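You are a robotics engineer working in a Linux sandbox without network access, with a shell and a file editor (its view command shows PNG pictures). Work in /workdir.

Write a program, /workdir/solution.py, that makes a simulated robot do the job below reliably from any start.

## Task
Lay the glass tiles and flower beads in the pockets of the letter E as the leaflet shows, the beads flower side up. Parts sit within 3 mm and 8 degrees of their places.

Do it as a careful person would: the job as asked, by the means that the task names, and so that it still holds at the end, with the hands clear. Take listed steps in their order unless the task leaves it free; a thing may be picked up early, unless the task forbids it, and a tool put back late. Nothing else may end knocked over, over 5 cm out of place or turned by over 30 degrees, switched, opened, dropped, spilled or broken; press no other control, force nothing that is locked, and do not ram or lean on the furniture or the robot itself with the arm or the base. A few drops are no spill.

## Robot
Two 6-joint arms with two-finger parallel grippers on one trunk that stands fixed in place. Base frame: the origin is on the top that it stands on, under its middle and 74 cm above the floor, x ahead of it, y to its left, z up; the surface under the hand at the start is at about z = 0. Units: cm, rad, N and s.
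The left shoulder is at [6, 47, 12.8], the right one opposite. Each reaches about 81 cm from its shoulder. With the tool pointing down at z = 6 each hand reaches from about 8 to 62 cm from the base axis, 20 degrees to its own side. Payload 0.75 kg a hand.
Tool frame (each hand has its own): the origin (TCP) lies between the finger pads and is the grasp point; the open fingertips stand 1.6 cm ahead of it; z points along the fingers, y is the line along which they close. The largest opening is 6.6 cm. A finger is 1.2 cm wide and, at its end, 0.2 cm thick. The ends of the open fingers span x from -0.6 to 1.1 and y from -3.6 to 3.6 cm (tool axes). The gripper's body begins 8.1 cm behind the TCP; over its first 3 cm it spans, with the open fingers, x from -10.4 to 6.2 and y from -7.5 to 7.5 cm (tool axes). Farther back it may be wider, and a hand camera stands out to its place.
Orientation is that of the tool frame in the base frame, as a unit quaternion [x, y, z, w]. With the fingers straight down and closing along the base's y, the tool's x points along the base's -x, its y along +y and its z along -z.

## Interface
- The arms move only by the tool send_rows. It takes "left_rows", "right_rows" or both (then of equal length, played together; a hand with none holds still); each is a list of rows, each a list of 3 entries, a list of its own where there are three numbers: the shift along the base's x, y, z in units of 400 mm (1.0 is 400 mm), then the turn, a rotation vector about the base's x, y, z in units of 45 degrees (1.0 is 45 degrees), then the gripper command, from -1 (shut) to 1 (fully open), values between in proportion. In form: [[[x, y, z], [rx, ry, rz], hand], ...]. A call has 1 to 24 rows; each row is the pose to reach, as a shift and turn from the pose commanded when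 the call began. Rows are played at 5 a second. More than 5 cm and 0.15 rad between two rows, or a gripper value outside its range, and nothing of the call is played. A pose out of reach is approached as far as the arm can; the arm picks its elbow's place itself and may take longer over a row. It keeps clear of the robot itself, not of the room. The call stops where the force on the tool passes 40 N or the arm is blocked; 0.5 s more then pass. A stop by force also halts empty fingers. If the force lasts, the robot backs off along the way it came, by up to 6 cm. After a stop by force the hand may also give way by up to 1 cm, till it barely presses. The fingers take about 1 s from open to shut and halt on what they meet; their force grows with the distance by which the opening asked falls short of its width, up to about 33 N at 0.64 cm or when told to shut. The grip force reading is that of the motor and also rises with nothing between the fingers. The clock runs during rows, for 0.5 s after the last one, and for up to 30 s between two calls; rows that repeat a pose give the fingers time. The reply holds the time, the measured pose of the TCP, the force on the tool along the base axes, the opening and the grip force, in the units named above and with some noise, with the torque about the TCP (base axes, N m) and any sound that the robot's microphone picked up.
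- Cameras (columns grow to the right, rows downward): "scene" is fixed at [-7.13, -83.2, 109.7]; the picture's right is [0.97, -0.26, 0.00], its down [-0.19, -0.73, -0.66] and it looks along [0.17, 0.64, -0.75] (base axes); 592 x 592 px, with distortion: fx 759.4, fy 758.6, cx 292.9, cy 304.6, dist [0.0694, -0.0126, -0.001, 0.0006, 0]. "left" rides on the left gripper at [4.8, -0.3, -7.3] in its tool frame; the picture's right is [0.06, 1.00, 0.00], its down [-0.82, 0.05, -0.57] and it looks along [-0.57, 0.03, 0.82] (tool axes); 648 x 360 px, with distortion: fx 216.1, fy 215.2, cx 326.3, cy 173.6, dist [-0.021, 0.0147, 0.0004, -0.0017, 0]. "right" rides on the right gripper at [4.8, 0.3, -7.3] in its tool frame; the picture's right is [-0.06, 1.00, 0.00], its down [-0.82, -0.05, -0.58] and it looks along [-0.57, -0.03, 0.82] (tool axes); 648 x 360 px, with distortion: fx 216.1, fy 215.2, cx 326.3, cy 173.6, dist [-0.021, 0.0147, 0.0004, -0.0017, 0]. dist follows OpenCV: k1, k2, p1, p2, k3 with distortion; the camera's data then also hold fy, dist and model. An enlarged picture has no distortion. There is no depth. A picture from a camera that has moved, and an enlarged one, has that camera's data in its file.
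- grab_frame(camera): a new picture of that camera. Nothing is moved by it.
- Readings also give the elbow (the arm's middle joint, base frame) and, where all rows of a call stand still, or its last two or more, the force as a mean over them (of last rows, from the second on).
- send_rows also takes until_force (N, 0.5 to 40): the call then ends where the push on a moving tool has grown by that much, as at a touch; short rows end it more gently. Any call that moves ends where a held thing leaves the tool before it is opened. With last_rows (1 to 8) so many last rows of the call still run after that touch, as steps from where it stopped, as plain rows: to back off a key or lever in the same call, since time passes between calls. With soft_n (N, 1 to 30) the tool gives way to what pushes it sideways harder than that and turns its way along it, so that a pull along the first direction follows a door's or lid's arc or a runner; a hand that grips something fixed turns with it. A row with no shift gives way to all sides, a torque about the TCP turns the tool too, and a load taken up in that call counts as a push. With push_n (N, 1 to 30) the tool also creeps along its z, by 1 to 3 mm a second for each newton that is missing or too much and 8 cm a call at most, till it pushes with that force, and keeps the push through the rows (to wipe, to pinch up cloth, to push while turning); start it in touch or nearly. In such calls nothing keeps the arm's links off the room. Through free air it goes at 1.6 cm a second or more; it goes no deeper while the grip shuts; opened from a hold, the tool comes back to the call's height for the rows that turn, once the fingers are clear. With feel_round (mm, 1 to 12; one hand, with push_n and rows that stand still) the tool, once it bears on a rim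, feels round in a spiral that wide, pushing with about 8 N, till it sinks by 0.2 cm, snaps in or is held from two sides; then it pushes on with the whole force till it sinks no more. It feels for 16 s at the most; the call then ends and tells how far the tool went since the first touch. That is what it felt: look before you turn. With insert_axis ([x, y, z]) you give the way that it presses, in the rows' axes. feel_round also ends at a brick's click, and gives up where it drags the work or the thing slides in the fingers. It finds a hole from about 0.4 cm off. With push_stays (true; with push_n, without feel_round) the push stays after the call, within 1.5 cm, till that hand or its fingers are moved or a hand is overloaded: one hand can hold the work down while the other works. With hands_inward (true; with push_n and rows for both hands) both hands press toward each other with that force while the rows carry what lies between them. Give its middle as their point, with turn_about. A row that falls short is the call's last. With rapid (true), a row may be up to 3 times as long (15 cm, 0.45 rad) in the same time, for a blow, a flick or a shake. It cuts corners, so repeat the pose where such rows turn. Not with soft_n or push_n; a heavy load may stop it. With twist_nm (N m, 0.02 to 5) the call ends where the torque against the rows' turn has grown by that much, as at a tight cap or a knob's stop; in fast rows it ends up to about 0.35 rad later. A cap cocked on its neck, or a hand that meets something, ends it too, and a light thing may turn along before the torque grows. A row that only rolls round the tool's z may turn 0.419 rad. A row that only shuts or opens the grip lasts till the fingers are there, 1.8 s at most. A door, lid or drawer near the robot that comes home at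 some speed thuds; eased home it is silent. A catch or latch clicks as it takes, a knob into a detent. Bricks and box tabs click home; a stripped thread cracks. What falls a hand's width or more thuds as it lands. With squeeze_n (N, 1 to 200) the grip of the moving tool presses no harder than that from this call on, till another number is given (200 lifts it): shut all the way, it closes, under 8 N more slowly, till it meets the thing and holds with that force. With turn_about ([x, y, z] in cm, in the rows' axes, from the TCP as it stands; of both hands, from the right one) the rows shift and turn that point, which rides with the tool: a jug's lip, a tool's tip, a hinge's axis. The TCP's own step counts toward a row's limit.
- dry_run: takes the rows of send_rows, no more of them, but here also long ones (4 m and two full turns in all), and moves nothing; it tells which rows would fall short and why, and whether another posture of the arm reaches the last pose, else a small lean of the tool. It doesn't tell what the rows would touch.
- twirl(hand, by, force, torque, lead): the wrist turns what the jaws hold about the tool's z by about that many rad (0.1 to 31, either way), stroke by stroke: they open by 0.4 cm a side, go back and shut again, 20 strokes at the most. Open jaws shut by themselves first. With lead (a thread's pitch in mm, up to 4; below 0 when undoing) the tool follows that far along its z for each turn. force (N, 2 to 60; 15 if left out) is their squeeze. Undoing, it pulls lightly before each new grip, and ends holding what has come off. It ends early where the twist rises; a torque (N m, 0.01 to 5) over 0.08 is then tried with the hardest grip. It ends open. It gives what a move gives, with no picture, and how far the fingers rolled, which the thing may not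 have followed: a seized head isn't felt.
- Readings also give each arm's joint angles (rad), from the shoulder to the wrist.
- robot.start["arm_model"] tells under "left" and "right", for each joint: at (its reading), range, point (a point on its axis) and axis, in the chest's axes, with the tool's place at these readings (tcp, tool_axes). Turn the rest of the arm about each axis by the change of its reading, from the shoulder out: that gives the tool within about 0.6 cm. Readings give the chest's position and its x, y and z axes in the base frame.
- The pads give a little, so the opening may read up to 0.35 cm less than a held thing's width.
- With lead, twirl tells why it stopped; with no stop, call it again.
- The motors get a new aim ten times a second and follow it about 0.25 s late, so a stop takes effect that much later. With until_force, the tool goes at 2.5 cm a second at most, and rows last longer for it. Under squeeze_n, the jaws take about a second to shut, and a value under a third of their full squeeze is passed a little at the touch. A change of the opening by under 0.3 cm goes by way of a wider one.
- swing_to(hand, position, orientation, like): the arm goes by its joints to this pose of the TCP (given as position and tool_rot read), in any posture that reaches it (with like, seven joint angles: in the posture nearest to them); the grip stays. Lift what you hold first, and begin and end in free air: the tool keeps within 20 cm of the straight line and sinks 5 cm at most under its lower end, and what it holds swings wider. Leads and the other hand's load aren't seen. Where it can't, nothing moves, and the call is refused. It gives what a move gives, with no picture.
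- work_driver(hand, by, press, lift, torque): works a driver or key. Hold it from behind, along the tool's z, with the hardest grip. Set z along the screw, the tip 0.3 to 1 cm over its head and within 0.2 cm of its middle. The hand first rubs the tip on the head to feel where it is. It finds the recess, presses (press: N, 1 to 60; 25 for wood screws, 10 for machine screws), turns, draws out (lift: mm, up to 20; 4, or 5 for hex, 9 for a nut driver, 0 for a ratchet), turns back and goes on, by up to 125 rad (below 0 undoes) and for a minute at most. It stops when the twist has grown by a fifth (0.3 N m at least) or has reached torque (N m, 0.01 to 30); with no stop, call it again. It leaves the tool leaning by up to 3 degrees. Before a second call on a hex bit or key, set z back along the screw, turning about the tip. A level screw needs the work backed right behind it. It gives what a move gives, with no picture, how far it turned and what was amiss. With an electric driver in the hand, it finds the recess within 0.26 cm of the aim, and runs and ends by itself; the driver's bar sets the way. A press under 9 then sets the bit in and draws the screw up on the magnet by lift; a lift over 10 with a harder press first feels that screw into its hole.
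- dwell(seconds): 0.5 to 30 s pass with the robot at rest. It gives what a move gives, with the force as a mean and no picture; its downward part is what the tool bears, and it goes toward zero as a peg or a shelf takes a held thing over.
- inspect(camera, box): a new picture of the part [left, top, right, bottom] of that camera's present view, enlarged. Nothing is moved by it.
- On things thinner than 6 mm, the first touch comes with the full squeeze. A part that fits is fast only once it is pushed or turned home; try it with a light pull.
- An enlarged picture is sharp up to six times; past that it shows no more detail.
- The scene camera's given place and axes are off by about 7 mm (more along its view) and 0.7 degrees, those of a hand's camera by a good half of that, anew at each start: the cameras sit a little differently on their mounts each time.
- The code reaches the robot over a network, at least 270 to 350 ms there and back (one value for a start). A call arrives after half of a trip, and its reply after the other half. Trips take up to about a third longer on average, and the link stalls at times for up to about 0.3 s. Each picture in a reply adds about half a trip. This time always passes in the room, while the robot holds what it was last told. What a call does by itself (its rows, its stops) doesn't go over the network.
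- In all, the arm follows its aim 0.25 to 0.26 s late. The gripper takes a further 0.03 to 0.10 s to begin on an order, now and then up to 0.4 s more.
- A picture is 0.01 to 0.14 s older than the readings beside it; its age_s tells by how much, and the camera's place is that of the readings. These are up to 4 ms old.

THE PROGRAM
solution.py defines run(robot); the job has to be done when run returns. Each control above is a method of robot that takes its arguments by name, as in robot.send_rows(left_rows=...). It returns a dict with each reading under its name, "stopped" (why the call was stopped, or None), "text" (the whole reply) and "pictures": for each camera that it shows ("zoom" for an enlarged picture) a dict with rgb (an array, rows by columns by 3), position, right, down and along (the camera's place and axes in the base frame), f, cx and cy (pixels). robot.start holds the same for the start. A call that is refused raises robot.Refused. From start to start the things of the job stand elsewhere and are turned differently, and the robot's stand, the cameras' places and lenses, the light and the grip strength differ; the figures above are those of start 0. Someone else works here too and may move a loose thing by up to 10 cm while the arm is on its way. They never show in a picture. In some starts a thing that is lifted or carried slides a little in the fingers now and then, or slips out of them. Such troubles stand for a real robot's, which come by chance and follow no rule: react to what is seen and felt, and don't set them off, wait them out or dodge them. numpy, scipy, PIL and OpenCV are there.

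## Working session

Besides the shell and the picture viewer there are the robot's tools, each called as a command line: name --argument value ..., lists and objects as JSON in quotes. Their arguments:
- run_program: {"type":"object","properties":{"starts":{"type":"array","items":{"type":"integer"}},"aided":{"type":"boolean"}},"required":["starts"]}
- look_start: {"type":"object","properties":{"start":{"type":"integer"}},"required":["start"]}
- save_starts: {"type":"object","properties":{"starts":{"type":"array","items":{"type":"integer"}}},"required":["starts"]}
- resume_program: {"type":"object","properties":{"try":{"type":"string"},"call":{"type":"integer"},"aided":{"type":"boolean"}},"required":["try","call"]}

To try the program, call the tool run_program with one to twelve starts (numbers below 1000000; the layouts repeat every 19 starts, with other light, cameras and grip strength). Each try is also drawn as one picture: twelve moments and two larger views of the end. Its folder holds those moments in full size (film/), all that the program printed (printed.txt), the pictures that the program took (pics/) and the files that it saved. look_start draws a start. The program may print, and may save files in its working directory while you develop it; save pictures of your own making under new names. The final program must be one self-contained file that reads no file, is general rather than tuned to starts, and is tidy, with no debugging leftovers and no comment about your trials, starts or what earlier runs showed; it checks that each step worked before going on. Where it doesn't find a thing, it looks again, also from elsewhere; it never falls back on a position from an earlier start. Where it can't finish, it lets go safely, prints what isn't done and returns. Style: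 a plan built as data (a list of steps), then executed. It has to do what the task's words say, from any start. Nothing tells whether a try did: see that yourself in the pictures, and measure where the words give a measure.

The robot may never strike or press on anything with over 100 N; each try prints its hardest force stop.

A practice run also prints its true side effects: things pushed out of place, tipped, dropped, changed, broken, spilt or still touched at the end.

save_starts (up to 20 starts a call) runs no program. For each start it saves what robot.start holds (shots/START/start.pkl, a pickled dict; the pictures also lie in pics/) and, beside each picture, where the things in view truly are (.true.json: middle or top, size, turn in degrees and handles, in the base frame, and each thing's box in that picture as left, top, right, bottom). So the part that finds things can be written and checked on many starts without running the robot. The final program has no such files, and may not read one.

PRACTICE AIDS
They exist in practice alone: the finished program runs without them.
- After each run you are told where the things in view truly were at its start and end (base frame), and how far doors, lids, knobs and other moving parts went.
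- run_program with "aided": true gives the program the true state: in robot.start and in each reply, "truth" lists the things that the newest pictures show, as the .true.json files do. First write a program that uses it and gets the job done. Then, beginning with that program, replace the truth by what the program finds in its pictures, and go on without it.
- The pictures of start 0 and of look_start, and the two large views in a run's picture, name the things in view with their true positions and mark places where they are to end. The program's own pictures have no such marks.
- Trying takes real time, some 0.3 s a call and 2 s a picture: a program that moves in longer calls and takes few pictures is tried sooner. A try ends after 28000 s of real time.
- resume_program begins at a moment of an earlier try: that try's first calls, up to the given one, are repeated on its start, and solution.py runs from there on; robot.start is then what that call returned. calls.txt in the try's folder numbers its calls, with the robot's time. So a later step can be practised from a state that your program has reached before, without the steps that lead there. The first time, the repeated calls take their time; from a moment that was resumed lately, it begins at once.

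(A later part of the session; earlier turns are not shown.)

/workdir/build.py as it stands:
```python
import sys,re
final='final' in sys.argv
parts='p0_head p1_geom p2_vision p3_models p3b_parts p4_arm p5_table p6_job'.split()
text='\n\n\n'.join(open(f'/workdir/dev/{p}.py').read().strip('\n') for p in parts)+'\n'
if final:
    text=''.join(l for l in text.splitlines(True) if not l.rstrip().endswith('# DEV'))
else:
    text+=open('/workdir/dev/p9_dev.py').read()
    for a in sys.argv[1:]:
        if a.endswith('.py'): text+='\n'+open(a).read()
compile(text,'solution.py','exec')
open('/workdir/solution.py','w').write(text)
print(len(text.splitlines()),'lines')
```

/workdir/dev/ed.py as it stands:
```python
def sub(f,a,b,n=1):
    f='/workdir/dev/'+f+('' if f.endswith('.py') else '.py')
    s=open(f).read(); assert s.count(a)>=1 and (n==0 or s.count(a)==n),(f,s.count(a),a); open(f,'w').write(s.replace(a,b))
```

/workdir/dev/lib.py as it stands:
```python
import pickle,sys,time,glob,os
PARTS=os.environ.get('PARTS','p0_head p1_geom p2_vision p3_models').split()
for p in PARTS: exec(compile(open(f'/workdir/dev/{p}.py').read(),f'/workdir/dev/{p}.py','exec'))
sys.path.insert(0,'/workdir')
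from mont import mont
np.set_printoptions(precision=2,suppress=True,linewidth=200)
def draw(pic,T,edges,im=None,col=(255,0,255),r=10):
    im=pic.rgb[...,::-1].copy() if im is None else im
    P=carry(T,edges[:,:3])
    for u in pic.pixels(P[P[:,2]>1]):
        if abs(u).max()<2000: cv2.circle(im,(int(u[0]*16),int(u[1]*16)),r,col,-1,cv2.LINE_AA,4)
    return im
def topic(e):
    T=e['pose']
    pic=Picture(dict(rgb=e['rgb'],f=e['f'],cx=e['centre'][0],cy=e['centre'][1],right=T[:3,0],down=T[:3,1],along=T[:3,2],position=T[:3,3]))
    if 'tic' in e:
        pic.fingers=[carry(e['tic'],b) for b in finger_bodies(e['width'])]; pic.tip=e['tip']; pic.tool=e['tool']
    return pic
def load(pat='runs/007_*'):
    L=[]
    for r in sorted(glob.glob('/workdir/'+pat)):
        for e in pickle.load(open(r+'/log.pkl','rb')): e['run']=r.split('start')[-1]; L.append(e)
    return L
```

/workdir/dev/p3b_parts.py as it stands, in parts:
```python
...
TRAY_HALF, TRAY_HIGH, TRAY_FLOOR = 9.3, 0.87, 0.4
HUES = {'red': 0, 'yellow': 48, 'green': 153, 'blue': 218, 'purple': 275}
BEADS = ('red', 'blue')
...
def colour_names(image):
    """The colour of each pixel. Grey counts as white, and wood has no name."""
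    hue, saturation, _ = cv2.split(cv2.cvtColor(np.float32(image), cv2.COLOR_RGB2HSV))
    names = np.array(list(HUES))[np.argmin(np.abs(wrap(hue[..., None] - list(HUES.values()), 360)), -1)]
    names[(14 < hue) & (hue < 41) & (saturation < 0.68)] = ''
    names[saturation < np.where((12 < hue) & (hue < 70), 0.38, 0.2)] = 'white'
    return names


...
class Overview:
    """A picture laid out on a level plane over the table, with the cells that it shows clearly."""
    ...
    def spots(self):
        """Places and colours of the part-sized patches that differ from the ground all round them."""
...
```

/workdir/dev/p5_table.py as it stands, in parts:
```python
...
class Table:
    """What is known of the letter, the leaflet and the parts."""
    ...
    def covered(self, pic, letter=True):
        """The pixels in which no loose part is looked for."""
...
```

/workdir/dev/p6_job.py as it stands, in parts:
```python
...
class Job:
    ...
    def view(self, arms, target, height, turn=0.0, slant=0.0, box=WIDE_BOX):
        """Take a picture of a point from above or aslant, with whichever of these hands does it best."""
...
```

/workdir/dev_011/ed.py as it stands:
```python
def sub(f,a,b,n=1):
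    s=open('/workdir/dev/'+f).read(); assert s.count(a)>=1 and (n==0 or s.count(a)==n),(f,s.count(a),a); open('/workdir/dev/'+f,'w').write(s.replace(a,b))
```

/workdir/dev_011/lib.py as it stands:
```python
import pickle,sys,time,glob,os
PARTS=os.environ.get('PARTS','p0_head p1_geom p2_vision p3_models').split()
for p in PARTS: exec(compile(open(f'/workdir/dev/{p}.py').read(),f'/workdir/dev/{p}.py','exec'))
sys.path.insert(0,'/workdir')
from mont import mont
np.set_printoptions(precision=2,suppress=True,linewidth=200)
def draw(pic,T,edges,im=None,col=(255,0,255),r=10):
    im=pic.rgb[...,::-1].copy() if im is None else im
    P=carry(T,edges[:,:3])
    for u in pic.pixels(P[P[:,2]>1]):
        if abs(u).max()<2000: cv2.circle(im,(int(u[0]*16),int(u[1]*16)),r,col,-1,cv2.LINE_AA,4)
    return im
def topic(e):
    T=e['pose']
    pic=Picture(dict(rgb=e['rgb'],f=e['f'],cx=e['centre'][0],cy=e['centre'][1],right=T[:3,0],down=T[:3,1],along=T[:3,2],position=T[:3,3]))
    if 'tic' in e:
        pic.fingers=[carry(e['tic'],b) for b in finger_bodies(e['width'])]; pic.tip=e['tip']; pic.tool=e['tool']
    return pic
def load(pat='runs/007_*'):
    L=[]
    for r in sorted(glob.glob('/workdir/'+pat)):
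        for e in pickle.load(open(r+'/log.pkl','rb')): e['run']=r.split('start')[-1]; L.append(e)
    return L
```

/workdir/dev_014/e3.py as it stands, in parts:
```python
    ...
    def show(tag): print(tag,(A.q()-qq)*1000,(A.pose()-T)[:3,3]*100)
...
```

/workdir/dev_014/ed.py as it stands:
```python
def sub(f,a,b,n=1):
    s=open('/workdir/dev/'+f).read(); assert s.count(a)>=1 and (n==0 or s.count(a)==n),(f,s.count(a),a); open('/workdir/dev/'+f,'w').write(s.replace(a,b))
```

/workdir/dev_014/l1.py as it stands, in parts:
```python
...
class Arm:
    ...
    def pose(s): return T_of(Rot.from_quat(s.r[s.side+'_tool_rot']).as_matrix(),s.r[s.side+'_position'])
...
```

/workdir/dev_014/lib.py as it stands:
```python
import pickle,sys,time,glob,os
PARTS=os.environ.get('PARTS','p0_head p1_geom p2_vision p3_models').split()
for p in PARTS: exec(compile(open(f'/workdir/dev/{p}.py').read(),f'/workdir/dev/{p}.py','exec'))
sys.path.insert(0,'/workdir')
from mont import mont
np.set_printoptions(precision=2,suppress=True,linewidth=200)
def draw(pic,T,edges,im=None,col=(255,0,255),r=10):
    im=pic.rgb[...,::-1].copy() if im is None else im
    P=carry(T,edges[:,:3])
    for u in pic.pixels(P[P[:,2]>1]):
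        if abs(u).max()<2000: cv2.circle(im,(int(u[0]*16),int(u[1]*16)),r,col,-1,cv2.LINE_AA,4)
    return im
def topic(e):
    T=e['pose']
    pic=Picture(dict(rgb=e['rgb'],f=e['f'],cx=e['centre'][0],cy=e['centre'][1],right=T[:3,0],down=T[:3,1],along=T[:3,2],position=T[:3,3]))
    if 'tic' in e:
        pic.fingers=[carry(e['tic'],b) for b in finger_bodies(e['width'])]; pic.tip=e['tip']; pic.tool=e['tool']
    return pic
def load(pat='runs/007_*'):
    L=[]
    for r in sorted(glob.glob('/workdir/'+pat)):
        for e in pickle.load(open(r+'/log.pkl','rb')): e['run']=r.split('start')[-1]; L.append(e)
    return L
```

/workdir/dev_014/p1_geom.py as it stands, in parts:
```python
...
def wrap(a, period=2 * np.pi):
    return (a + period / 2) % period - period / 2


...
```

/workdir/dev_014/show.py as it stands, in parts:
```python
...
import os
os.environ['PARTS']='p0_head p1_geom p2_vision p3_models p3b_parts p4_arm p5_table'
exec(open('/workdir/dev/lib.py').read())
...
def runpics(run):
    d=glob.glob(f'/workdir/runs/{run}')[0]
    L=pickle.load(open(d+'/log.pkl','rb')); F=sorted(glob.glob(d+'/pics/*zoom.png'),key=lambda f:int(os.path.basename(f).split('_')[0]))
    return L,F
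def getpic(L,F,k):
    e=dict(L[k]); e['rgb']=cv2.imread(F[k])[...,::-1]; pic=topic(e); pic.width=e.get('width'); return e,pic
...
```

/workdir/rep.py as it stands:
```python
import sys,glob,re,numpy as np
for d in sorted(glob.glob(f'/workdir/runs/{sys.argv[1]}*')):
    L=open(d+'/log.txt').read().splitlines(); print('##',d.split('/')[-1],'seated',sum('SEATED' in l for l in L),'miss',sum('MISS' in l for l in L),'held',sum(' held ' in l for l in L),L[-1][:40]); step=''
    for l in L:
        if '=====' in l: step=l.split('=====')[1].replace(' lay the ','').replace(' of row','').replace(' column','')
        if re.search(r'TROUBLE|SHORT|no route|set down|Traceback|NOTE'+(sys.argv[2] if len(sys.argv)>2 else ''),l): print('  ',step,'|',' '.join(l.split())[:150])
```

```bash
cd /workdir && grep -n HUES dev/p*.py && python3 - <<'EOF'
exec(open('dev/ed.py').read())
sub('p3b_parts',"HUES = {'red': 0, 'yellow': 48, 'green': 153, 'blue': 218, 'purple': 275}","HUES, HUE_BOUNDS = np.array(['red', 'yellow', 'green', 'blue', 'purple', 'red']), (24, 100, 186, 248, 338)")
sub('p3b_parts',"    names = np.array(list(HUES))[np.argmin(np.abs(wrap(hue[..., None] - list(HUES.values()), 360)), -1)]\n","    names = HUES[np.searchsorted(HUE_BOUNDS, hue)]\n")
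EOF
cat > /tmp/t1.py <<'EOF'
exec(open('/workdir/dev/show.py').read().split("if __name__")[0])
L,F=runpics('016_start14'); e,pic=getpic(L,F,10); t=Table(); t.letter,t.leaflet,t.filled=e['letter'],e['leaflet'],e['filled']
e2=L[11]; t.leaflet=e2['leaflet']; 
m=t.covered(pic); view=Overview(pic,0.9,0.25,m); print([(xy.round(1).tolist(),c) for xy,c in view.spots()])
i,j=np.unravel_index(np.argmin(norm(view.points[...,:2]-[44,-17.7],axis=-1)),view.seen.shape)
im=(view.soft-15).clip(0,255).astype(np.uint8)[...,::-1].copy(); im[~view.seen]//=3
cv2.imwrite('/workdir/pics/v.png',cv2.resize(im[i-40:i+40,j-40:j+40],None,fx=7,fy=7,interpolation=cv2.INTER_NEAREST))
print(pic.pose[:3,3], L[9]['pose'][:3,3], [l['pose'][:3,3] for l in L if 'tic' not in l])
EOF
python3 /tmp/t1.py
```

```text
dev/p3b_parts.py:7:HUES = {'red': 0, 'yellow': 48, 'green': 153, 'blue': 218, 'purple': 275}
dev/p3b_parts.py:70:    names = np.array(list(HUES))[np.argmin(np.abs(wrap(hue[..., None] - list(HUES.values()), 360)), -1)]
[([7.7, -35.8], 'yellow'), ([10.9, -8.5], 'white'), ([10.7, -2.3], 'red'), ([11.2, 20.4], 'green'), ([12.8, -27.0], 'green'), ([12.6, -15.9], 'green'), ([24.2, -19.1], 'green'), ([25.0, 17.3], 'green'), ([27.0, -43.8], 'yellow'), ([27.5, -35.4], 'purple'), ([27.6, 10.0], 'purple'), ([31.6, 3.0], 'blue'), ([34.0, -26.2], 'blue'), ([39.7, -23.9], 'red'), ([42.1, -0.0], 'white'), ([42.5, 5.4], 'white'), ([43.4, 24.3], 'yellow'), ([43.4, -17.9], 'white')]
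[ -6.7   -3.91 105.16] [ 27.68 -12.75  17.57] [array([ -6.7 ,  -3.91, 105.16]), array([ -6.7 ,  -3.91, 105.16]), array([ -6.7 ,  -3.91, 105.16]), array([ -6.5 ,  -3.72, 105.16]), array([ -6.5 ,  -3.72, 105.16]), array([ -6.5 ,  -3.72, 105.16]), array([ -6.5 ,  -3.72, 105.16]), array([ -6.5 ,  -3.72, 105.16]), array([ -6.5 ,  -3.72, 105.16]), array([ -6.5 ,  -3.72, 105.16]), array([ -6.5 ,  -3.72, 105.16]), array([ -6.5 ,  -3.72, 105.16]), array([ -6.5 ,  -3.72, 105.16]), array([ -6.5 ,  -3.72, 105.16]), array([ -6.5 ,  -3.72, 105.16]), array([ -6.5 ,  -3.72, 105.16]), array([ -6.5 ,  -3.72, 105.16]), array([ -6.5 ,  -3.72, 105.16]), array([ -6.5 ,  -3.72, 105.16])]
```

View /workdir/pics/v.png

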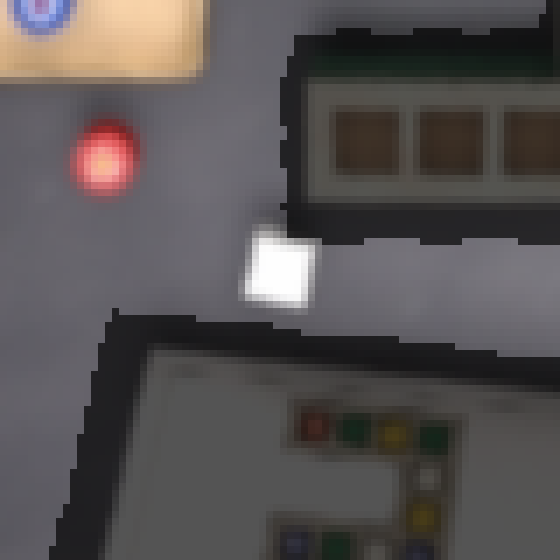

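```bash
cd /workdir && python3 build.py && cp -r dev dev_019
```

```text
1801 lines
```

run_program --starts '[27,33,40,32,35,11]'

```text
start 27: the program ran to its end; ended at 692 s after 552 calls; force stops 0; side effects: none; picture: runs/019_start27/film.png
truly, at the start (base frame, cm): pocketed ee letter middle [33.0, 11.2, 1.3], turned -85.0 degrees; glass tile middle [32.5, 33.7, 1.0], turned 175.0 degrees; glass tile middle [21.2, 42.6, 0.6], turned 101.0 degrees; glass tile middle [35.1, 23.2, 1.0], turned -128.0 degrees; flower bead middle [32.2, 44.0, 0.6], turned 21.0 degrees; glass tile middle [20.3, 26.4, 1.0], turned -164.0 degrees; glass tile middle [14.3, 30.9, 0.6], turned -35.0 degrees; flower bead middle [43.0, 34.2, 0.6], turned -21.0 degrees; glass tile middle [43.6, 43.3, 0.6], turned 85.0 degrees; glass tile middle [26.1, -26.4, 0.6], turned -83.0 degrees; flower bead middle [45.3, -23.0, 0.6], turned 111.0 degrees; glass tile middle [42.7, -10.0, 0.6], turned -170.0 degrees; glass tile middle [32.8, -4.7, 1.0], turned -151.0 degrees; glass tile middle [6.1, -19.2, 0.6], turned -108.0 degrees; glass tile middle [10.1, -8.7, 0.6], turned -78.0 degrees; glass tile middle [26.3, -21.2, 0.6], turned 1.0 degrees
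truly, at the end (base frame, cm): pocketed ee letter middle [33.1, 11.1, 1.3], turned -85.0 degrees; glass tile middle [41.6, 16.4, 2.7], turned 95.0 degrees; glass tile middle [35.7, 15.8, 2.7], turned 5.0 degrees; glass tile middle [42.1, 10.4, 2.7], turned -175.0 degrees; flower bead middle [42.4, 7.5, 2.7], turned -40.0 degrees; glass tile middle [38.6, 16.1, 2.7], turned -85.0 degrees; glass tile middle [41.8, 13.5, 2.7], turned -85.0 degrees; flower bead middle [32.7, 15.5, 2.7], turned -85.0 degrees; glass tile middle [26.6, 15.1, 2.7], turned 5.0 degrees; glass tile middle [23.7, 14.7, 2.7], turned 6.0 degrees; flower bead middle [33.4, 6.6, 2.7], turned -175.0 degrees; glass tile middle [23.9, 11.7, 2.7], turned -84.0 degrees; glass tile middle [32.9, 12.6, 2.7], turned -175.0 degrees; glass tile middle [33.2, 9.7, 2.7], turned -85.0 degrees; glass tile middle [29.7, 15.3, 2.7], turned -85.0 degrees; glass tile middle [24.2, 8.8, 2.7], turned 5.0 degrees

start 33: the program ran to its end; ended at 762 s after 560 calls; force stops 0; side effects: none; picture: runs/019_start33/film.png
truly, at the start (base frame, cm): pocketed ee letter middle [30.0, -10.0, 1.3], turned -90.0 degrees; glass tile middle [25.3, 17.4, 1.0], turned 90.0 degrees; glass tile middle [42.9, -0.1, 0.6], turned 164.0 degrees; glass tile middle [11.7, 20.4, 0.6], turned -136.0 degrees; flower bead middle [11.2, -2.3, 0.6], turned -160.0 degrees; glass tile middle [11.4, -8.5, 0.6], turned -179.0 degrees; glass tile middle [44.1, 24.5, 0.6], turned -37.0 degrees; flower bead middle [32.0, 3.0, 1.0], turned -141.0 degrees; glass tile middle [43.0, 5.5, 0.6], turned 52.0 degrees; glass tile middle [13.2, -15.9, 0.6], turned -173.0 degrees; flower bead middle [34.5, -26.2, 1.0],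 turned -171.0 degrees; glass tile middle [27.6, -43.9, 0.6], turned 162.0 degrees; glass tile middle [44.3, -17.8, 0.6], turned -100.0 degrees; glass tile middle [13.3, -27.0, 0.6], turned 36.0 degrees; glass tile middle [8.2, -35.9, 0.6], turned 150.0 degrees; glass tile middle [24.8, -19.2, 0.6], turned 2.0 degrees
truly, at the end (base frame, cm): pocketed ee letter middle [30.2, -9.9, 1.3], turned -90.0 degrees; glass tile middle [21.2, -11.4, 2.7], turned 91.0 degrees; glass tile middle [33.2, -5.3, 2.7], turned -180.0 degrees; glass tile middle [21.2, -5.5, 2.7], turned 180.0 degrees; flower bead middle [21.3, -14.4, 2.7], turned -135.0 degrees; glass tile middle [30.2, -8.5, 2.7], turned -180.0 degrees; glass tile middle [27.1, -5.5, 2.7], turned 1.0 degrees; flower bead middle [30.2, -14.4, 2.7], turned -90.0 degrees; glass tile middle [24.1, -5.4, 2.7], turned -180.0 degrees; glass tile middle [30.2, -11.4, 2.7], turned -180.0 degrees; flower bead middle [30.2, -5.4, 2.7], turned 135.0 degrees; glass tile middle [39.2, -8.4, 2.7], turned -90.0 degrees; glass tile middle [36.2, -5.3, 2.7], turned 180.0 degrees; glass tile middle [39.2, -11.3, 2.7], turned 90.0 degrees; glass tile middle [21.2, -8.5, 2.7], turned -180.0 degrees; glass tile middle [39.2, -5.4, 2.7], turned 0.0 degrees

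start 40: the program ran to its end; ended at 790 s after 609 calls; force stops 0; side effects: none; picture: runs/019_start40/film.png
truly, at the start (base frame, cm): pocketed ee letter middle [40.6, 0.4, 1.3], turned -81.0 degrees; glass tile middle [23.3, -1.8, 0.6], turned -124.0 degrees; glass tile middle [9.3, 8.6, 0.6], turned 140.0 degrees; glass tile middle [50.1, -14.5, 0.6], turned 130.0 degrees; flower bead middle [17.7, -1.6, 0.6], turned 78.0 degrees; glass tile middle [30.3, 36.0, 0.6], turned 47.0 degrees; glass tile middle [19.6, 21.7, 0.6], turned -19.0 degrees; flower bead middle [47.5, 27.1, 0.6], turned 114.0 degrees; glass tile middle [15.9, 31.3, 0.6], turned -146.0 degrees; glass tile middle [43.6, -36.7, 0.6], turned 75.0 degrees; flower bead middle [32.0, -12.9, 1.0], turned 147.0 degrees; glass tile middle [46.5, -19.6, 0.6], turned 1.0 degrees; glass tile middle [36.9, -13.4, 1.0], turned -9.0 degrees; glass tile middle [18.6, -17.6, 0.6], turned 115.0 degrees; glass tile middle [16.0, -30.4, 0.6], turned -77.0 degrees; glass tile middle [11.0, -26.2, 0.6], turned -42.0 degrees
truly, at the end (base frame, cm): pocketed ee letter middle [41.0, 0.9, 1.3], turned -83.0 degrees; glass tile middle [49.2, 6.5, 2.7], turned -173.0 degrees; glass tile middle [49.6, 3.5, 2.7], turned -172.0 degrees; glass tile middle [41.2, -0.6, 2.7], turned 97.0 degrees; flower bead middle [50.4, -2.5, 2.7], turned 53.0 degrees; glass tile middle [46.3, 6.2, 2.7], turned 97.0 degrees; glass tile middle [43.4, 5.7, 2.7], turned -83.0 degrees; flower bead middle [40.3, 5.4, 2.7], turned 142.0 degrees; glass tile middle [40.7, 2.3, 2.7], turned -173.0 degrees; glass tile middle [31.4, 4.1, 2.7], turned -173.0 degrees; flower bead middle [41.5, -3.7, 2.7], turned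 -173.0 degrees; glass tile middle [37.4, 4.9, 2.7], turned 98.0 degrees; glass tile middle [34.4, 4.5, 2.7], turned -83.0 degrees; glass tile middle [50.0, 0.6, 2.7], turned 7.0 degrees; glass tile middle [31.9, 1.2, 2.7], turned 7.0 degrees; glass tile middle [32.3, -1.8, 2.7], turned 8.0 degrees

start 32: the program ran to its end; ended at 676 s after 573 calls; force stops 0; side effects: none; picture: runs/019_start32/film.png
truly, at the start (base frame, cm): pocketed ee letter middle [25.0, 10.0, 1.3], turned -90.0 degrees; glass tile middle [18.8, 44.7, 0.6], turned 9.0 degrees; glass tile middle [37.3, 46.1, 0.6], turned 2.0 degrees; glass tile middle [23.9, 43.2, 0.6], turned 54.0 degrees; flower bead middle [10.5, 11.3, 0.6], turned -84.0 degrees; glass tile middle [3.0, 14.4, 0.6], turned 138.0 degrees; glass tile middle [41.2, 23.4, 0.6], turned -163.0 degrees; flower bead middle [29.5, 28.4, 1.0], turned 68.0 degrees; glass tile middle [40.7, -1.5, 0.6], turned -65.0 degrees; glass tile middle [26.7, -10.3, 1.0], turned -168.0 degrees; flower bead middle [6.0, -8.0, 0.6], turned 107.0 degrees; glass tile middle [22.3, -8.5, 1.0], turned -178.0 degrees; glass tile middle [36.0, -6.5, 0.6], turned -24.0 degrees; glass tile middle [19.6, 24.4, 1.0], turned -136.0 degrees; glass tile middle [40.5, 14.7, 0.6], turned 169.0 degrees; glass tile middle [41.6, -17.5, 0.6], turned -149.0 degrees
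truly, at the end (base frame, cm): pocketed ee letter middle [24.9, 10.1, 1.3], turned -90.0 degrees; glass tile middle [15.8, 14.6, 2.7], turned -90.0 degrees; glass tile middle [33.9, 11.7, 2.7], turned -90.0 degrees; glass tile middle [33.9, 8.7, 2.7], turned 0.0 degrees; flower bead middle [15.8, 5.7, 2.7], turned -90.0 degrees; glass tile middle [18.8, 14.7, 2.7], turned 180.0 degrees; glass tile middle [21.9, 14.6, 2.7], turned -90.0 degrees; flower bead middle [24.9, 5.6, 2.7], turned 0.0 degrees; glass tile middle [24.9, 11.6, 2.7], turned -89.0 degrees; glass tile middle [24.8, 8.6, 2.7], turned 179.0 degrees; flower bead middle [24.8, 14.6, 2.7], turned 180.0 degrees; glass tile middle [27.8, 14.6, 2.7], turned -180.0 degrees; glass tile middle [30.8, 14.7, 2.7], turned 0.0 degrees; glass tile middle [33.8, 14.7, 2.7], turned -90.0 degrees; glass tile middle [15.8, 11.7, 2.7], turned -180.0 degrees; glass tile middle [15.9, 8.7, 2.7], turned -89.0 degrees

start 35: the program ran to its end; ended at 1048 s after 777 calls; force stops 0; side effects: none; picture: runs/019_start35/film.png
truly, at the start (base frame, cm): pocketed ee letter middle [24.1, -0.9, 1.3], turned -87.0 degrees; glass tile middle [21.2, 40.0, 0.6], turned 65.0 degrees; glass tile middle [2.3, 11.9, 0.6], turned 89.0 degrees; glass tile middle [32.4, 33.6, 0.6], turned -17.0 degrees; glass tile middle [34.0, 22.4, 0.6], turned -126.0 degrees; glass tile middle [19.5, 27.0, 1.0], turned 16.0 degrees; glass tile middle [6.4, 7.9, 0.6], turned -165.0 degrees; glass tile middle [4.4, -23.7, 0.6], turned 74.0 degrees; flower bead middle [-4.8, -7.2, 0.6], turned -117.0 degrees; glass tile middle [28.9, -15.1, 0.6], turned -73.0 degrees; glass tile middle [20.7, -34.6, 0.6], turned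 -130.0 degrees; glass tile middle [12.0, 13.1, 1.0], turned 144.0 degrees; glass tile middle [13.1, -26.6, 1.0], turned 87.0 degrees; glass tile middle [33.2, -21.9, 0.6], turned -9.0 degrees; flower bead middle [31.2, 11.1, 0.6], turned -15.0 degrees; leaflet middle [49.1, 8.7, 13.3], turned -87.0 degrees
truly, at the end (base frame, cm): pocketed ee letter middle [23.6, -1.3, 1.3], turned -88.0 degrees; glass tile middle [32.5, 3.6, 2.7], turned 2.0 degrees; glass tile middle [32.5, 0.6, 2.7], turned -177.0 degrees; glass tile middle [23.7, -2.7, 2.7], turned 2.0 degrees; flower bead middle [14.9, -6.0, 2.7], turned 47.0 degrees; glass tile middle [29.5, 3.4, 2.7], turned 2.0 degrees; glass tile middle [26.4, 3.4, 2.7], turned 2.0 degrees; flower bead middle [23.4, 3.2, 2.7], turned 137.0 degrees; glass tile middle [23.5, 0.3, 2.7], turned -88.0 degrees; glass tile middle [32.7, -2.4, 2.7], turned 92.0 degrees; flower bead middle [23.7, -5.7, 2.7], turned 137.0 degrees; glass tile middle [20.5, 3.1, 2.7], turned 2.0 degrees; glass tile middle [17.4, 2.9, 2.7], turned -178.0 degrees; glass tile middle [14.5, 2.9, 2.7], turned -178.0 degrees; glass tile middle [14.6, -0.2, 2.7], turned 92.0 degrees; glass tile middle [14.7, -3.1, 2.7], turned -88.0 degrees

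start 11: the program ran to its end; ended at 1532 s after 1138 calls; force stops 0; side effects: none; picture: runs/019_start11/film.png
truly, at the start (base frame, cm): pocketed ee letter middle [30.0, 0.0, 1.3], turned -90.0 degrees; glass tile middle [2.6, 17.1, 0.6], turned 73.0 degrees; glass tile middle [9.0, 26.3, 0.6], turned 136.0 degrees; glass tile middle [20.8, 27.1, 1.0], turned 138.0 degrees; flower bead middle [12.6, -8.0, 0.6], turned -169.0 degrees; glass tile middle [18.0, 35.6, 0.6], turned -62.0 degrees; glass tile middle [13.0, 34.0, 0.6], turned 145.0 degrees; flower bead middle [24.6, 34.8, 0.6], turned 154.0 degrees; glass tile middle [43.4, 17.2, 0.6], turned 19.0 degrees; glass tile middle [13.1, 17.1, 0.6], turned -164.0 degrees; flower bead middle [33.8, -24.0, 1.0], turned 48.0 degrees; glass tile middle [32.2, -34.0, 0.6], turned 59.0 degrees; glass tile middle [44.5, -15.5, 0.6], turned 0.0 degrees; glass tile middle [12.6, -0.4, 0.6], turned 26.0 degrees; glass tile middle [18.4, -32.2, 0.6], turned 4.0 degrees; glass tile middle [27.2, -33.7, 0.6], turned -125.0 degrees
truly, at the end (base frame, cm): pocketed ee letter middle [30.0, 0.2, 1.3], turned -89.0 degrees; glass tile middle [30.1, -1.4, 2.7], turned 91.0 degrees; glass tile middle [32.9, 4.8, 2.7], turned 91.0 degrees; glass tile middle [21.1, -1.5, 2.7], turned 91.0 degrees; flower bead middle [39.1, -4.2, 2.7], turned -179.0 degrees; glass tile middle [24.0, 4.5, 2.7], turned 1.0 degrees; glass tile middle [27.0, 4.5, 2.7], turned 91.0 degrees; flower bead middle [29.9, 4.7, 2.7], turned -179.0 degrees; glass tile middle [29.9, 1.7, 2.7], turned 1.0 degrees; glass tile middle [38.9, 4.9, 2.7], turned -179.0 degrees; flower bead middle [30.1, -4.3, 2.7], turned 91.0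 degrees; glass tile middle [39.0, 1.9, 2.7], turned 91.0 degrees; glass tile middle [36.0, 4.7, 2.7], turned 2.0 degrees; glass tile middle [39.0, -1.1, 2.7], turned 1.0 degrees; glass tile middle [21.0, 1.5, 2.7], turned 1.0 degrees; glass tile middle [21.0, 4.5, 2.7], turned -89.0 degrees
```

```bash
cd /workdir; cat runs/019_*/printed.txt; python3 rep.py 019 | grep -v "NOTE search\|no route" | cut -c1-170 | head -120
```

```text
## 019_start11 seated 36 miss 106 held 27 1531.9 p379 cpu 130.99
   red bead 1, 4 | 513.1 p156 NOTE unconfirmed (0, 3)
   red bead 1, 4 | 517.2 p157 NOTE unconfirmed (0, 3)
   white tile 2, 1 | 600.0 p178 TROUBLE the part is not where it was
   white tile 4, 2 | 745.1 p217 TROUBLE no white part is to be seen
   white tile 4, 2 | 770.0 p220 NOTE examine white [28.8 -9.8 2.5] 0.15 [28.98 -9.59 1.41] [ 1.74 -0.72] True
   white tile 4, 2 | 784.1 p222 NOTE examine white [34.4 -9.8 2.5] 0 [0. 0. 0.6] [ 0. -0.] False
   white tile 4, 2 | 799.0 p224 NOTE examine white [ 29. -17.4 2.5] 0.00 [ 28.52 -16.62 1.6 ] [14. 90.] True
   white tile 4, 2 | 818.4 p227 NOTE examine white [30.6 11.2 2.5] 0.27 [30.03 10.74 1.63] [ 62.72 -90.76] True
   white tile 4, 2 | 836.8 p229 NOTE examine white [39.2 -0.6 2.5] 0 [0. 0. 0.6] [ 0. -0.] False
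   white tile 4, 2 | 851.9 p231 NOTE examine white [ 28.8 -10.6 2.5] 0.10 [ 28.26 -11.3 2.03] [ 12.57 -90.58] True
   white tile 4, 2 | 888.9 p240 TROUBLE the part is not where it was
   white tile 4, 2 | 1002.9 p269 TROUBLE no white part is to be seen
   white tile 4, 2 | 1021.3 p272 NOTE examine white [39.4 2.2 2.5] 0 [0. 0. 0.6] [ 0. -0.] False
   white tile 4, 2 | 1039.8 p274 NOTE examine white [28.8 -9.8 2.5] 0.18 [29.63 -9.16 0.73] [ 1.33 -0.82] True
   white tile 4, 2 | 1053.9 p276 NOTE examine white [34.4 -9.8 2.5] 0.15 [34.69 -9.28 0.73] [11.67 89.67] True
   white tile 4, 2 | 1077.4 p279 NOTE examine white [30.4 -1. 2.5] 0 [0. 0. 0.6] [ 0. -0.] False
   white tile 4, 2 | 1093.8 p281 NOTE examine white [30.6 11.8 2.5] 0.13 [30.33 11.78 1.26] [ 92.02 -168.47] True
   white tile 4, 2 | 1112.3 p283 NOTE examine white [ 33.8 -10.6 2.5] 0 [0. 0. 0.6] [ 0. -0.] False
   white tile 6, 1 | 1328.1 p340 TROUBLE no white part is to be seen
   white tile 6, 1 | 1346.6 p343 NOTE examine white [39.4 2. 2.5] 0 [0. 0. 0.6] [ 0. -0.] False
   white tile 6, 1 | 1365.1 p345 NOTE examine white [28.8 -9.8 2.5] 0 [0. 0. 0.6] [ 0. -0.] False
   white tile 6, 1 | 1379.3 p347 NOTE examine white [34. -9.8 2.5] 0.16 [33.65 -9.3 0.84] [11.04 89.16] True
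   white tile 6, 1 | 1402.8 p350 NOTE examine white [30.4 -1. 2.5] 0 [0. 0. 0.6] [ 0. -0.] False
   white tile 6, 1 | 1419.4 p352 NOTE examine white [30.6 12.8 2.5] 0.12 [30.03 11.85 1.5 ] [ 61.81 -166.08] True
   white tile 6, 1 | 1438.1 p354 NOTE examine white [ 33.2 -10.4 2.5] 0 [0. 0. 0.6] [ 0. -0.] False
   white tile 6, 1 | 1468.4 p362 TROUBLE the part has swung in the fingers
   white tile 6, 1 | 1474.6 p364 TROUBLE the part has swung in the fingers
   white tile 6, 1 | 1492.8 p372 NOTE unconfirmed (5, 0)
    put right the blue bead 4, 4 | 1516.1 p376 NOTE unconfirmed (3, 3)
    put right the red bead 1, 4 | 1519.7 p377 NOTE unconfirmed (0, 3)
    put right the red bead 7, 4 | 1523.2 p378 NOTE unconfirmed (6, 3)
## 019_start27 seated 34 miss 93 held 17  691.4 p196 cpu 41.55
   yellow tile 7, 2 | 381.9 p106 NOTE unconfirmed (6, 1)
    put right the green tile 7, 1 | 669.8 p191 NOTE unconfirmed (6, 0)
    put right the yellow tile 3, 1 | 673.5 p192 NOTE unconfirmed (2, 0)
    put right the yellow tile 7, 2 | 676.8 p193 NOTE unconfirmed (6, 1)
    put right the blue bead 4, 1 | 680.7 p194 NOTE unconfirmed (3, 0)
    put right the white tile 6, 1 | 684.1 p195 NOTE unconfirmed (5, 0)
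## 019_start32 seated 34 miss 86 held 18  675.8 p205 cpu 46.01
   yellow tile 5, 1 | 347.1 p104 NOTE unconfirmed (4, 0)
   yellow tile 7, 2 | 381.9 p113 TROUBLE the part is not where it was
   blue bead 4, 1 | 430.7 p127 NOTE second descent
    put right the green tile 7, 1 | 651.7 p199 NOTE unconfirmed (6, 0)
    put right the yellow tile 3, 1 | 654.8 p200 NOTE unconfirmed (2, 0)
    put right the yellow tile 5, 1 | 658.3 p201 NOTE unconfirmed (4, 0)
    put right the blue bead 4, 1 | 661.2 p202 NOTE unconfirmed (3, 0)
    put right the white tile 6, 1 | 663.9 p203 NOTE unconfirmed (5, 0)
    put right the white tile 6, 1 | 666.7 p204 NOTE unconfirmed (5, 0)
## 019_start33 seated 33 miss 80 held 18  761.5 p195 cpu 46.50
   yellow tile 5, 1 | 361.7 p91 NOTE unconfirmed (4, 0)
   yellow tile 7, 2 | 440.4 p108 pick right yellow [ 7.7 -35.87 -0.03] [11.83 1.4 0.73 -0.36 -0.56] 4.89 3.70 NOTE offset
    put right the green tile 7, 1 | 742.8 p193 NOTE unconfirmed (6, 0)
    put right the blue bead 4, 4 | 746.2 p194 NOTE unconfirmed (3, 3)
## 019_start35 seated 36 miss 95 held 17 1047.7 p256 cpu 76.26
   green tile 1, 3 | 105.0 p21 TROUBLE the part has another colour than it seemed to
   green tile 7, 3 | 326.1 p86 TROUBLE no green part is to be seen
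   green tile 7, 3 | 349.7 p89 NOTE examine green [30. 0.8 2.5] 0.16 [29.31 1.39 2.21] [ 31.86 156.33] True
   green tile 7, 3 | 372.3 p91 NOTE examine green [30.2 -1.4 2.5] 0.31 [29.13 1.53 0.67] [16.48 97.07] True
   green tile 7, 3 | 390.6 p93 NOTE examine green [30.6 -5.6 2.5] 0.44 [30.93 -5.91 2.62] [ 92.44 -175.65] True
   green tile 7, 3 | 418.3 p96 NOTE examine green [17.8 -3.4 2.5] 0.16 [17.3 -3.28 2.01] [ 17.36 104.11] True
   green tile 7, 3 | 446.2 p98 NOTE examine green [17.6 -1. 2.5] 0.51 [17.06 -0.15 2.13] [83.95 3.85] True
   green tile 7, 3 | 446.2 p98 TROUBLE the part is out of reach
   green tile 7, 3 | 460.5 p99 TROUBLE the part is not where it was
   yellow tile 7, 2 | 703.8 p168 NOTE unconfirmed (6, 1)
   white tile 2, 1 | 899.9 p222 NOTE unconfirmed (1, 0)
   white tile 2, 1 | 910.9 p223 NOTE unconfirmed (1, 0)
    put right the blue bead 4, 4 | 1017.4 p253 NOTE unconfirmed (3, 3)
    put right the blue bead 4, 4 | 1021.0 p254 NOTE unconfirmed (3, 3)
    put right the red bead 7, 4 | 1031.7 p255 NOTE unconfirmed (6, 3)
## 019_start40 seated 32 miss 103 held 20  789.5 p214 cpu 46.72
   green tile 1, 3 | 122.4 p27 NOTE poor hold
   green tile 1, 3 | 122.4 p27 set down [16. 9. 0.] [39.24 -1.32 1.07 -1.65 0.75] 0.24
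   green tile 1, 3 | 129.0 p29 NOTE poor hold
   white tile 2, 1 | 623.7 p172 TROUBLE the part does not go into its pocket
   white tile 2, 1 | 626.7 p172 set down [10. 24. 0.] [23.23 -1.4 0.69 -0.01 0.21] 0.00
    put right the green tile 7, 1 | 769.6 p210 NOTE unconfirmed (6, 0)
    put right the yellow tile 3, 1 | 773.6 p211 NOTE unconfirmed (2, 0)
    put right the blue bead 4, 1 | 777.4 p212 NOTE unconfirmed (3, 0)
    put right the white tile 6, 1 | 780.5 p213 NOTE unconfirmed (5, 0)
```

View /workdir/runs/019_start11/film.png

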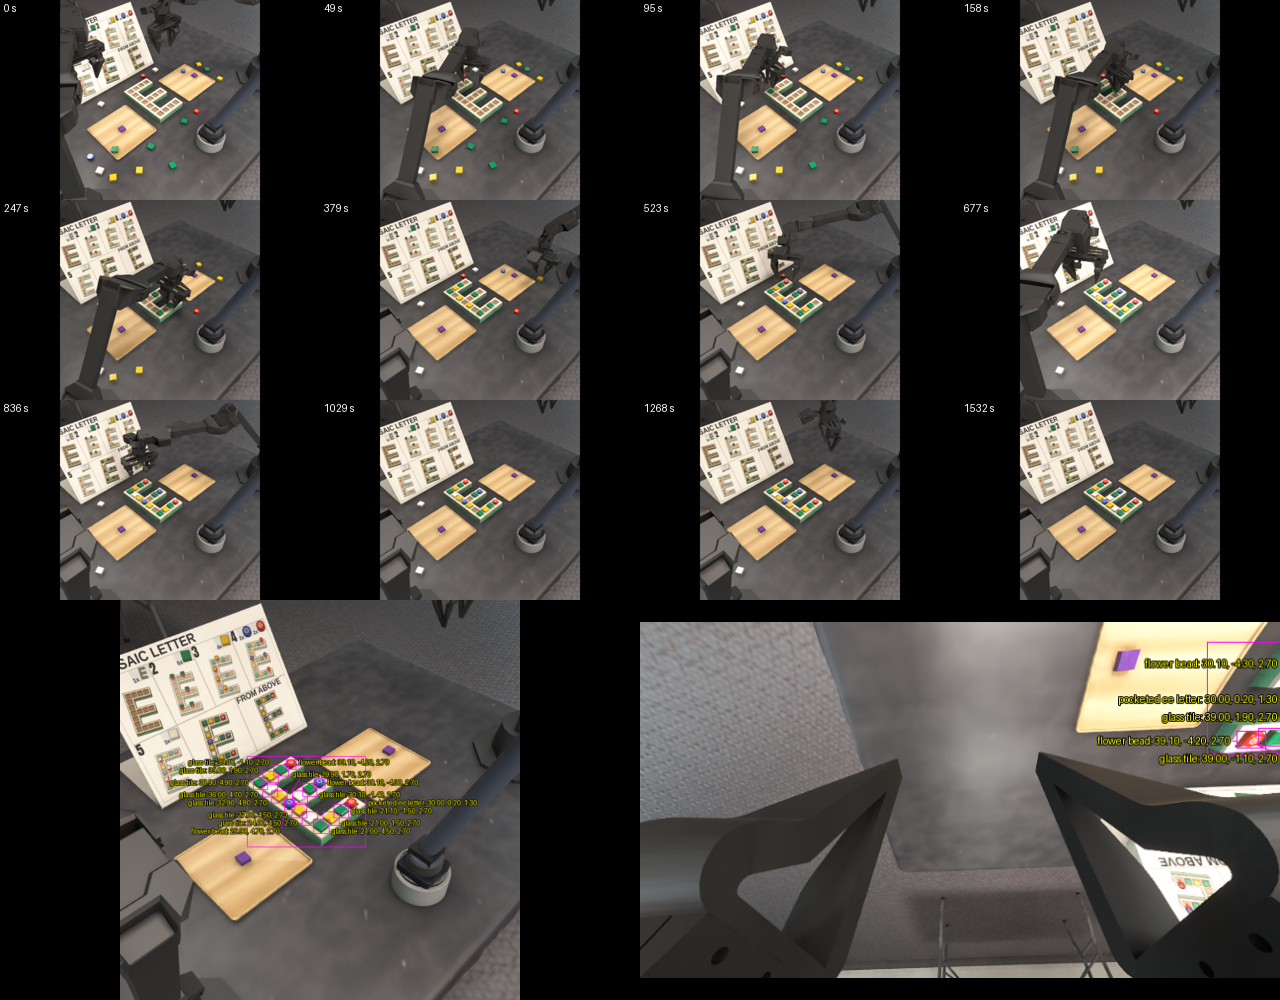

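```bash
cd /workdir && grep -n "new part\|gone\|stock" runs/019_start11/log.txt | cut -c1-100 | head -90; grep -n "p178 \|p177 \|p240 " runs/019_start11/log.txt | cut -c1-200
```

```text
42:  62.9 p10   new part green [ 2.13 17.56]
43:  62.9 p10   new part yellow [ 8.52 26.81]
44:  62.9 p10   new part green [12.46  0.12]
45:  62.9 p10   new part yellow [12.4  34.46]
46:  62.9 p10   new part red [12.59 -7.56]
47:  62.9 p10   new part green [12.8  17.64]
48:  62.9 p10   new part white [17.7 35.9]
49:  62.9 p10   new part yellow [ 18.68 -31.83]
50:  62.9 p10   new part green [20.71 27.6 ]
51:  62.9 p10   new part blue [23.46 35.44]
52:  62.9 p10   new part purple [26.51 19.99]
53:  62.9 p10   new part green [ 27.93 -33.59]
54:  62.9 p10   new part purple [ 28.71 -25.38]
55:  62.9 p10   new part yellow [ 32.88 -33.68]
56:  62.9 p10   new part blue [ 34.52 -23.9 ]
57:  62.9 p10   new part white [43.56 17.85]
58:  62.9 p10   new part white [ 44.72 -15.01]
59:  62.9 p10 stock [-1.71 -0.33] 17
656: 534.6 p161   new part white [34.45 28.7 ]
670: 560.0 p167   new part red [45.41 -7.16]
714: 600.0 p178   new part white [35.05 12.15]
716: 600.0 p178   gone white [43.43 17.81]
720: 603.5 p179   gone white [34.45 28.7 ]
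723: 606.9 p180   gone white [35.05 12.15]
726: 610.7 p181   gone white [17.8  35.82]
855: 863.1 p233   new part white [17.66 35.9 ]
858: 868.0 p234   gone white [17.66 35.9 ]
867: 885.5 p239   new part white [43.41 17.65]
871: 888.9 p240   gone white [43.44 17.78]
883: 911.4 p246   new part white [34.44 28.52]
886: 914.9 p247   gone white [34.44 28.52]
960:1123.5 p285   new part white [17.66 35.9 ]
963:1128.4 p286   gone white [17.66 35.9 ]
972:1145.9 p291   new part white [43.42 17.62]
1022:1185.9 p306   new part white [34.46 28.59]
1025:1189.3 p307   gone white [34.46 28.59]
1044:1227.9 p317   new part white [ 37.54 -15.57]
1048:1235.6 p318   gone white [ 37.54 -15.57]
1055:1250.5 p322   new part yellow [ 37.01 -10.76]
1064:1268.4 p326   gone yellow [ 37.01 -10.76]
1125:1449.3 p356   new part white [17.66 35.9 ]
708: 590.8 p177   letter 113 0.99 [-0.16 -0.09  0.1  -0.17  0.24  0.03]
709: 590.8 p177 SEATED? (6, 3) [0.68 0.1 ] red 0.75 [ 0.1  -0.82  0.    0.01  0.   -0.  ] 0.96
710: 590.8 p177 ===== lay the white tile of row 2, column 1
711: 590.8 p177 choose (1, 0) white [[0.8, 0.3, 2.0, 0.1], [0.8, 0.2, 0.1, 0.1], [0.9, 0.3, 0.3, 0.2]]
712: 596.7 p177    went right [25.  0. 24.  0.  0.] 17 [-3.1  -4.35 -5.18]
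713: 600.0 p177    went left [48.37 -0.67  8.   -0.01  0.  ] 10 [ 3.19 -3.23  1.97]
714: 600.0 p178   new part white [35.05 12.15]
715: 600.0 p178   part white white [0.44 0.44 0.19 0.17] [-2.72 -0.43  3.51  0.27 -0.06 19.07] at [43.16 17.76  0.35] 0.03
716: 600.0 p178   gone white [43.43 17.81]
717: 600.0 p178 TROUBLE the part is not where it was 
718: 600.0 p178 choose (1, 0) white [[0.8, 2.0, 0.1, 0.1], [0.8, 0.1, 0.1, 0.0], [0.9, 0.3, 0.2, 0.2]]
719: 603.5 p178    went left [35.02 -0.56  8.   -0.01  0.  ] 4 [ 0.77 -1.12 -3.63]
870: 888.9 p240   part white white [0.44 0.44 0.17 0.18] [-2.68 -0.24  3.46  0.13 -0.05 19.04] at [43.17 17.76  0.35] 0.14
871: 888.9 p240   gone white [43.44 17.78]
872: 888.9 p240 TROUBLE the part is not where it was 
873: 888.9 p240 NOTE search white [43.44 17.78  0.  ]
874: 891.5 p240    went left [46.96 -0.66 16.   -0.01  0.  ] 2 [-1.56  2.72  7.57]
```

```bash
cd /workdir && awk '$1<560' runs/019_start35/log.txt | grep -n "new part\|gone\|stock\|TROUBLE\| part \|=====" | cut -c1-170 | head -100
```

```text
1:   0.0 p-1 ===== find the letter and the leaflet
4:   6.4 p1 ===== calibrate the left hand
16:  20.2 p4 ===== calibrate the right hand
28:  37.8 p7 ===== match the two hands
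39:  57.8 p9 ===== list the parts
42:  63.2 p10   new part blue [-4.4 -7.2]
43:  63.2 p10   new part green [  4.74 -23.26]
44:  63.2 p10   new part green [12.38 13.11]
45:  63.2 p10   new part yellow [ 13.45 -26.1 ]
46:  63.2 p10   new part purple [ 18.41 -24.88]
47:  63.2 p10   new part purple [18.24 19.93]
48:  63.2 p10   new part yellow [19.62 26.64]
49:  63.2 p10   new part white [ 21.05 -33.98]
50:  63.2 p10   new part green [21.11 38.99]
51:  63.2 p10   new part yellow [ 28.98 -14.98]
52:  63.2 p10   new part red [31.06 10.84]
53:  63.2 p10   new part green [32.05 32.67]
54:  63.2 p10   new part green [ 33.01 -21.55]
55:  63.2 p10   new part white [33.77 21.9 ]
56:  63.2 p10   new part white [ 58.18 -22.24]
57:  63.2 p10 stock [0.53 0.69] 15
58:  63.2 p10 ===== lay the green tile of row 1, column 1
61:  67.3 p11   part green green [1.   0.97 0.52 0.44] [ -1.92  -1.84   0.02   0.06  -0.15 -23.53] at [21.31 39.88  0.  ] 0.16
64:  70.2 p12   part green green [0.88 0.83] [ 0.21  0.23  0.43  0.09  0.2  -0.08] at [21.34 39.89  0.05] 0.24
67:  73.5 p13   part green green [1.   0.96] [ 0.06 -0.29 -0.31  0.32  0.07  0.12] at [21.33 39.86  0.02] 0.24
94:  92.6 p19 ===== lay the green tile of row 1, column 3
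98: 101.3 p20   part green green [0.85 0.76 0.53 0.45] [-1.56 -1.4  -1.15  0.13 -0.02 -8.11] at [ 32.9  -22.11  -0.11] 0.07
101: 105.0 p21   part green white [0.41 0.21] [-5.49 11.18 -0.15 -0.03 -0.17  8.53] at [ 31.72 -22.5   -0.13] 0.15
102: 105.0 p21 TROUBLE the part has another colour than it seemed to 
106: 111.0 p22   part green green [0.68 0.67 0.42 0.33] [ -2.64  -8.24   0.2   -0.14  -0.1  -15.15] at [  4.2  -23.77   0.02] 0.12
110: 114.3 p23   part green green [0.87 0.77] [ 0.25  0.95  0.24 -0.2  -0.04  0.12] at [  4.11 -23.73   0.04] 0.31
113: 117.6 p24   part green green [0.97 0.88] [ 0.    0.34  0.11  0.31 -0.08  0.14] at [  4.08 -23.72   0.05] 0.11
163: 145.1 p36 ===== lay the green tile of row 4, column 3
167: 153.6 p37   part green green [0.99 0.93 0.55 0.43] [ -1.05  -1.32  -0.56   0.    -0.16 -16.09] at [32.51 33.36 -0.06] 0.10
170: 158.3 p38   part green green [1.   0.92] [-0.19  0.58  0.42 -0.17  0.21 -0.13] at [32.57 33.36 -0.01] 0.20
174: 162.8 p39   part green green [0.89 0.79] [-0.25  0.18  0.12 -0.    0.36  0.2 ] at [32.59 33.38 -0.  ] 0.14
208: 183.4 p47 ===== lay the green tile of row 7, column 1
211: 186.8 p48   new part yellow [ 2.6  11.65]
212: 186.8 p48   part green green [0.83 0.81 0.47 0.39] [ -2.2   -0.43   3.86   0.09  -0.06 -35.16] at [11.98 12.92  0.39] 0.15
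215: 190.7 p49   part green green [0.97 0.88] [-0.12  0.16  0.62  0.    0.26  0.05] at [12.   12.92  0.45] 0.08
218: 193.9 p50   part green green [0.94 0.88] [-0.14  0.1  -0.13 -0.03  0.14 -0.03] at [12.02 12.93  0.44] 0.09
248: 211.8 p57 ===== lay the green tile of row 7, column 3
251: 215.5 p58   new part white [6.69 7.41]
267: 244.7 p66   gone white [ 58.18 -22.24]
273: 254.6 p68   new part red [ 4.07 19.75]
276: 258.3 p70   new part blue [ 8.35 33.08]
284: 273.2 p73   new part white [-5.91  4.99]
310: 326.1 p86   new part white [ 5.31 -5.6 ]
311: 326.1 p86 TROUBLE no green part is to be seen 
339: 446.2 p98 TROUBLE the part is out of reach 
344: 460.5 p99   part green  [0.34 0.18 0.33 0.23] [-9.6  12.9   1.74  0.    0.06 -0.  ] at [16.45  1.08  3.07] 0.25
345: 460.5 p99   gone green [16.46 -0.19]
346: 460.5 p99 TROUBLE the part is not where it was 
371: 517.2 p112   new part green [ 39.79 -15.59]
374: 520.3 p113   part green green [0.89 0.82 0.54 0.43] [-1.5   2.84 -0.98  0.02 -0.61 -7.05] at [ 39.64 -15.31  -0.1 ] 0.08
377: 528.6 p114   part green green [0.87 0.76] [-0.11 -0.39  0.55  0.    0.19  0.11] at [ 39.65 -15.27  -0.04] 0.27
381: 533.1 p115   part green green [0.96 0.87] [ 0.2  -0.32  0.15 -0.01  0.01  0.08] at [ 39.64 -15.24  -0.03] 0.20
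408: 551.7 p121 ===== lay the yellow tile of row 1, column 2
```

```bash
cd /workdir && python3 dev/show.py 019_start11 3 0.75 178r 181r 234r 286r 292r 357r && cp pics/v.png pics/v1.png && python3 dev/show.py 019_start35 3 0.75 20r 21r 62r 63r 64r 112r 113r 97r 98r
```

```text
(no output)
```

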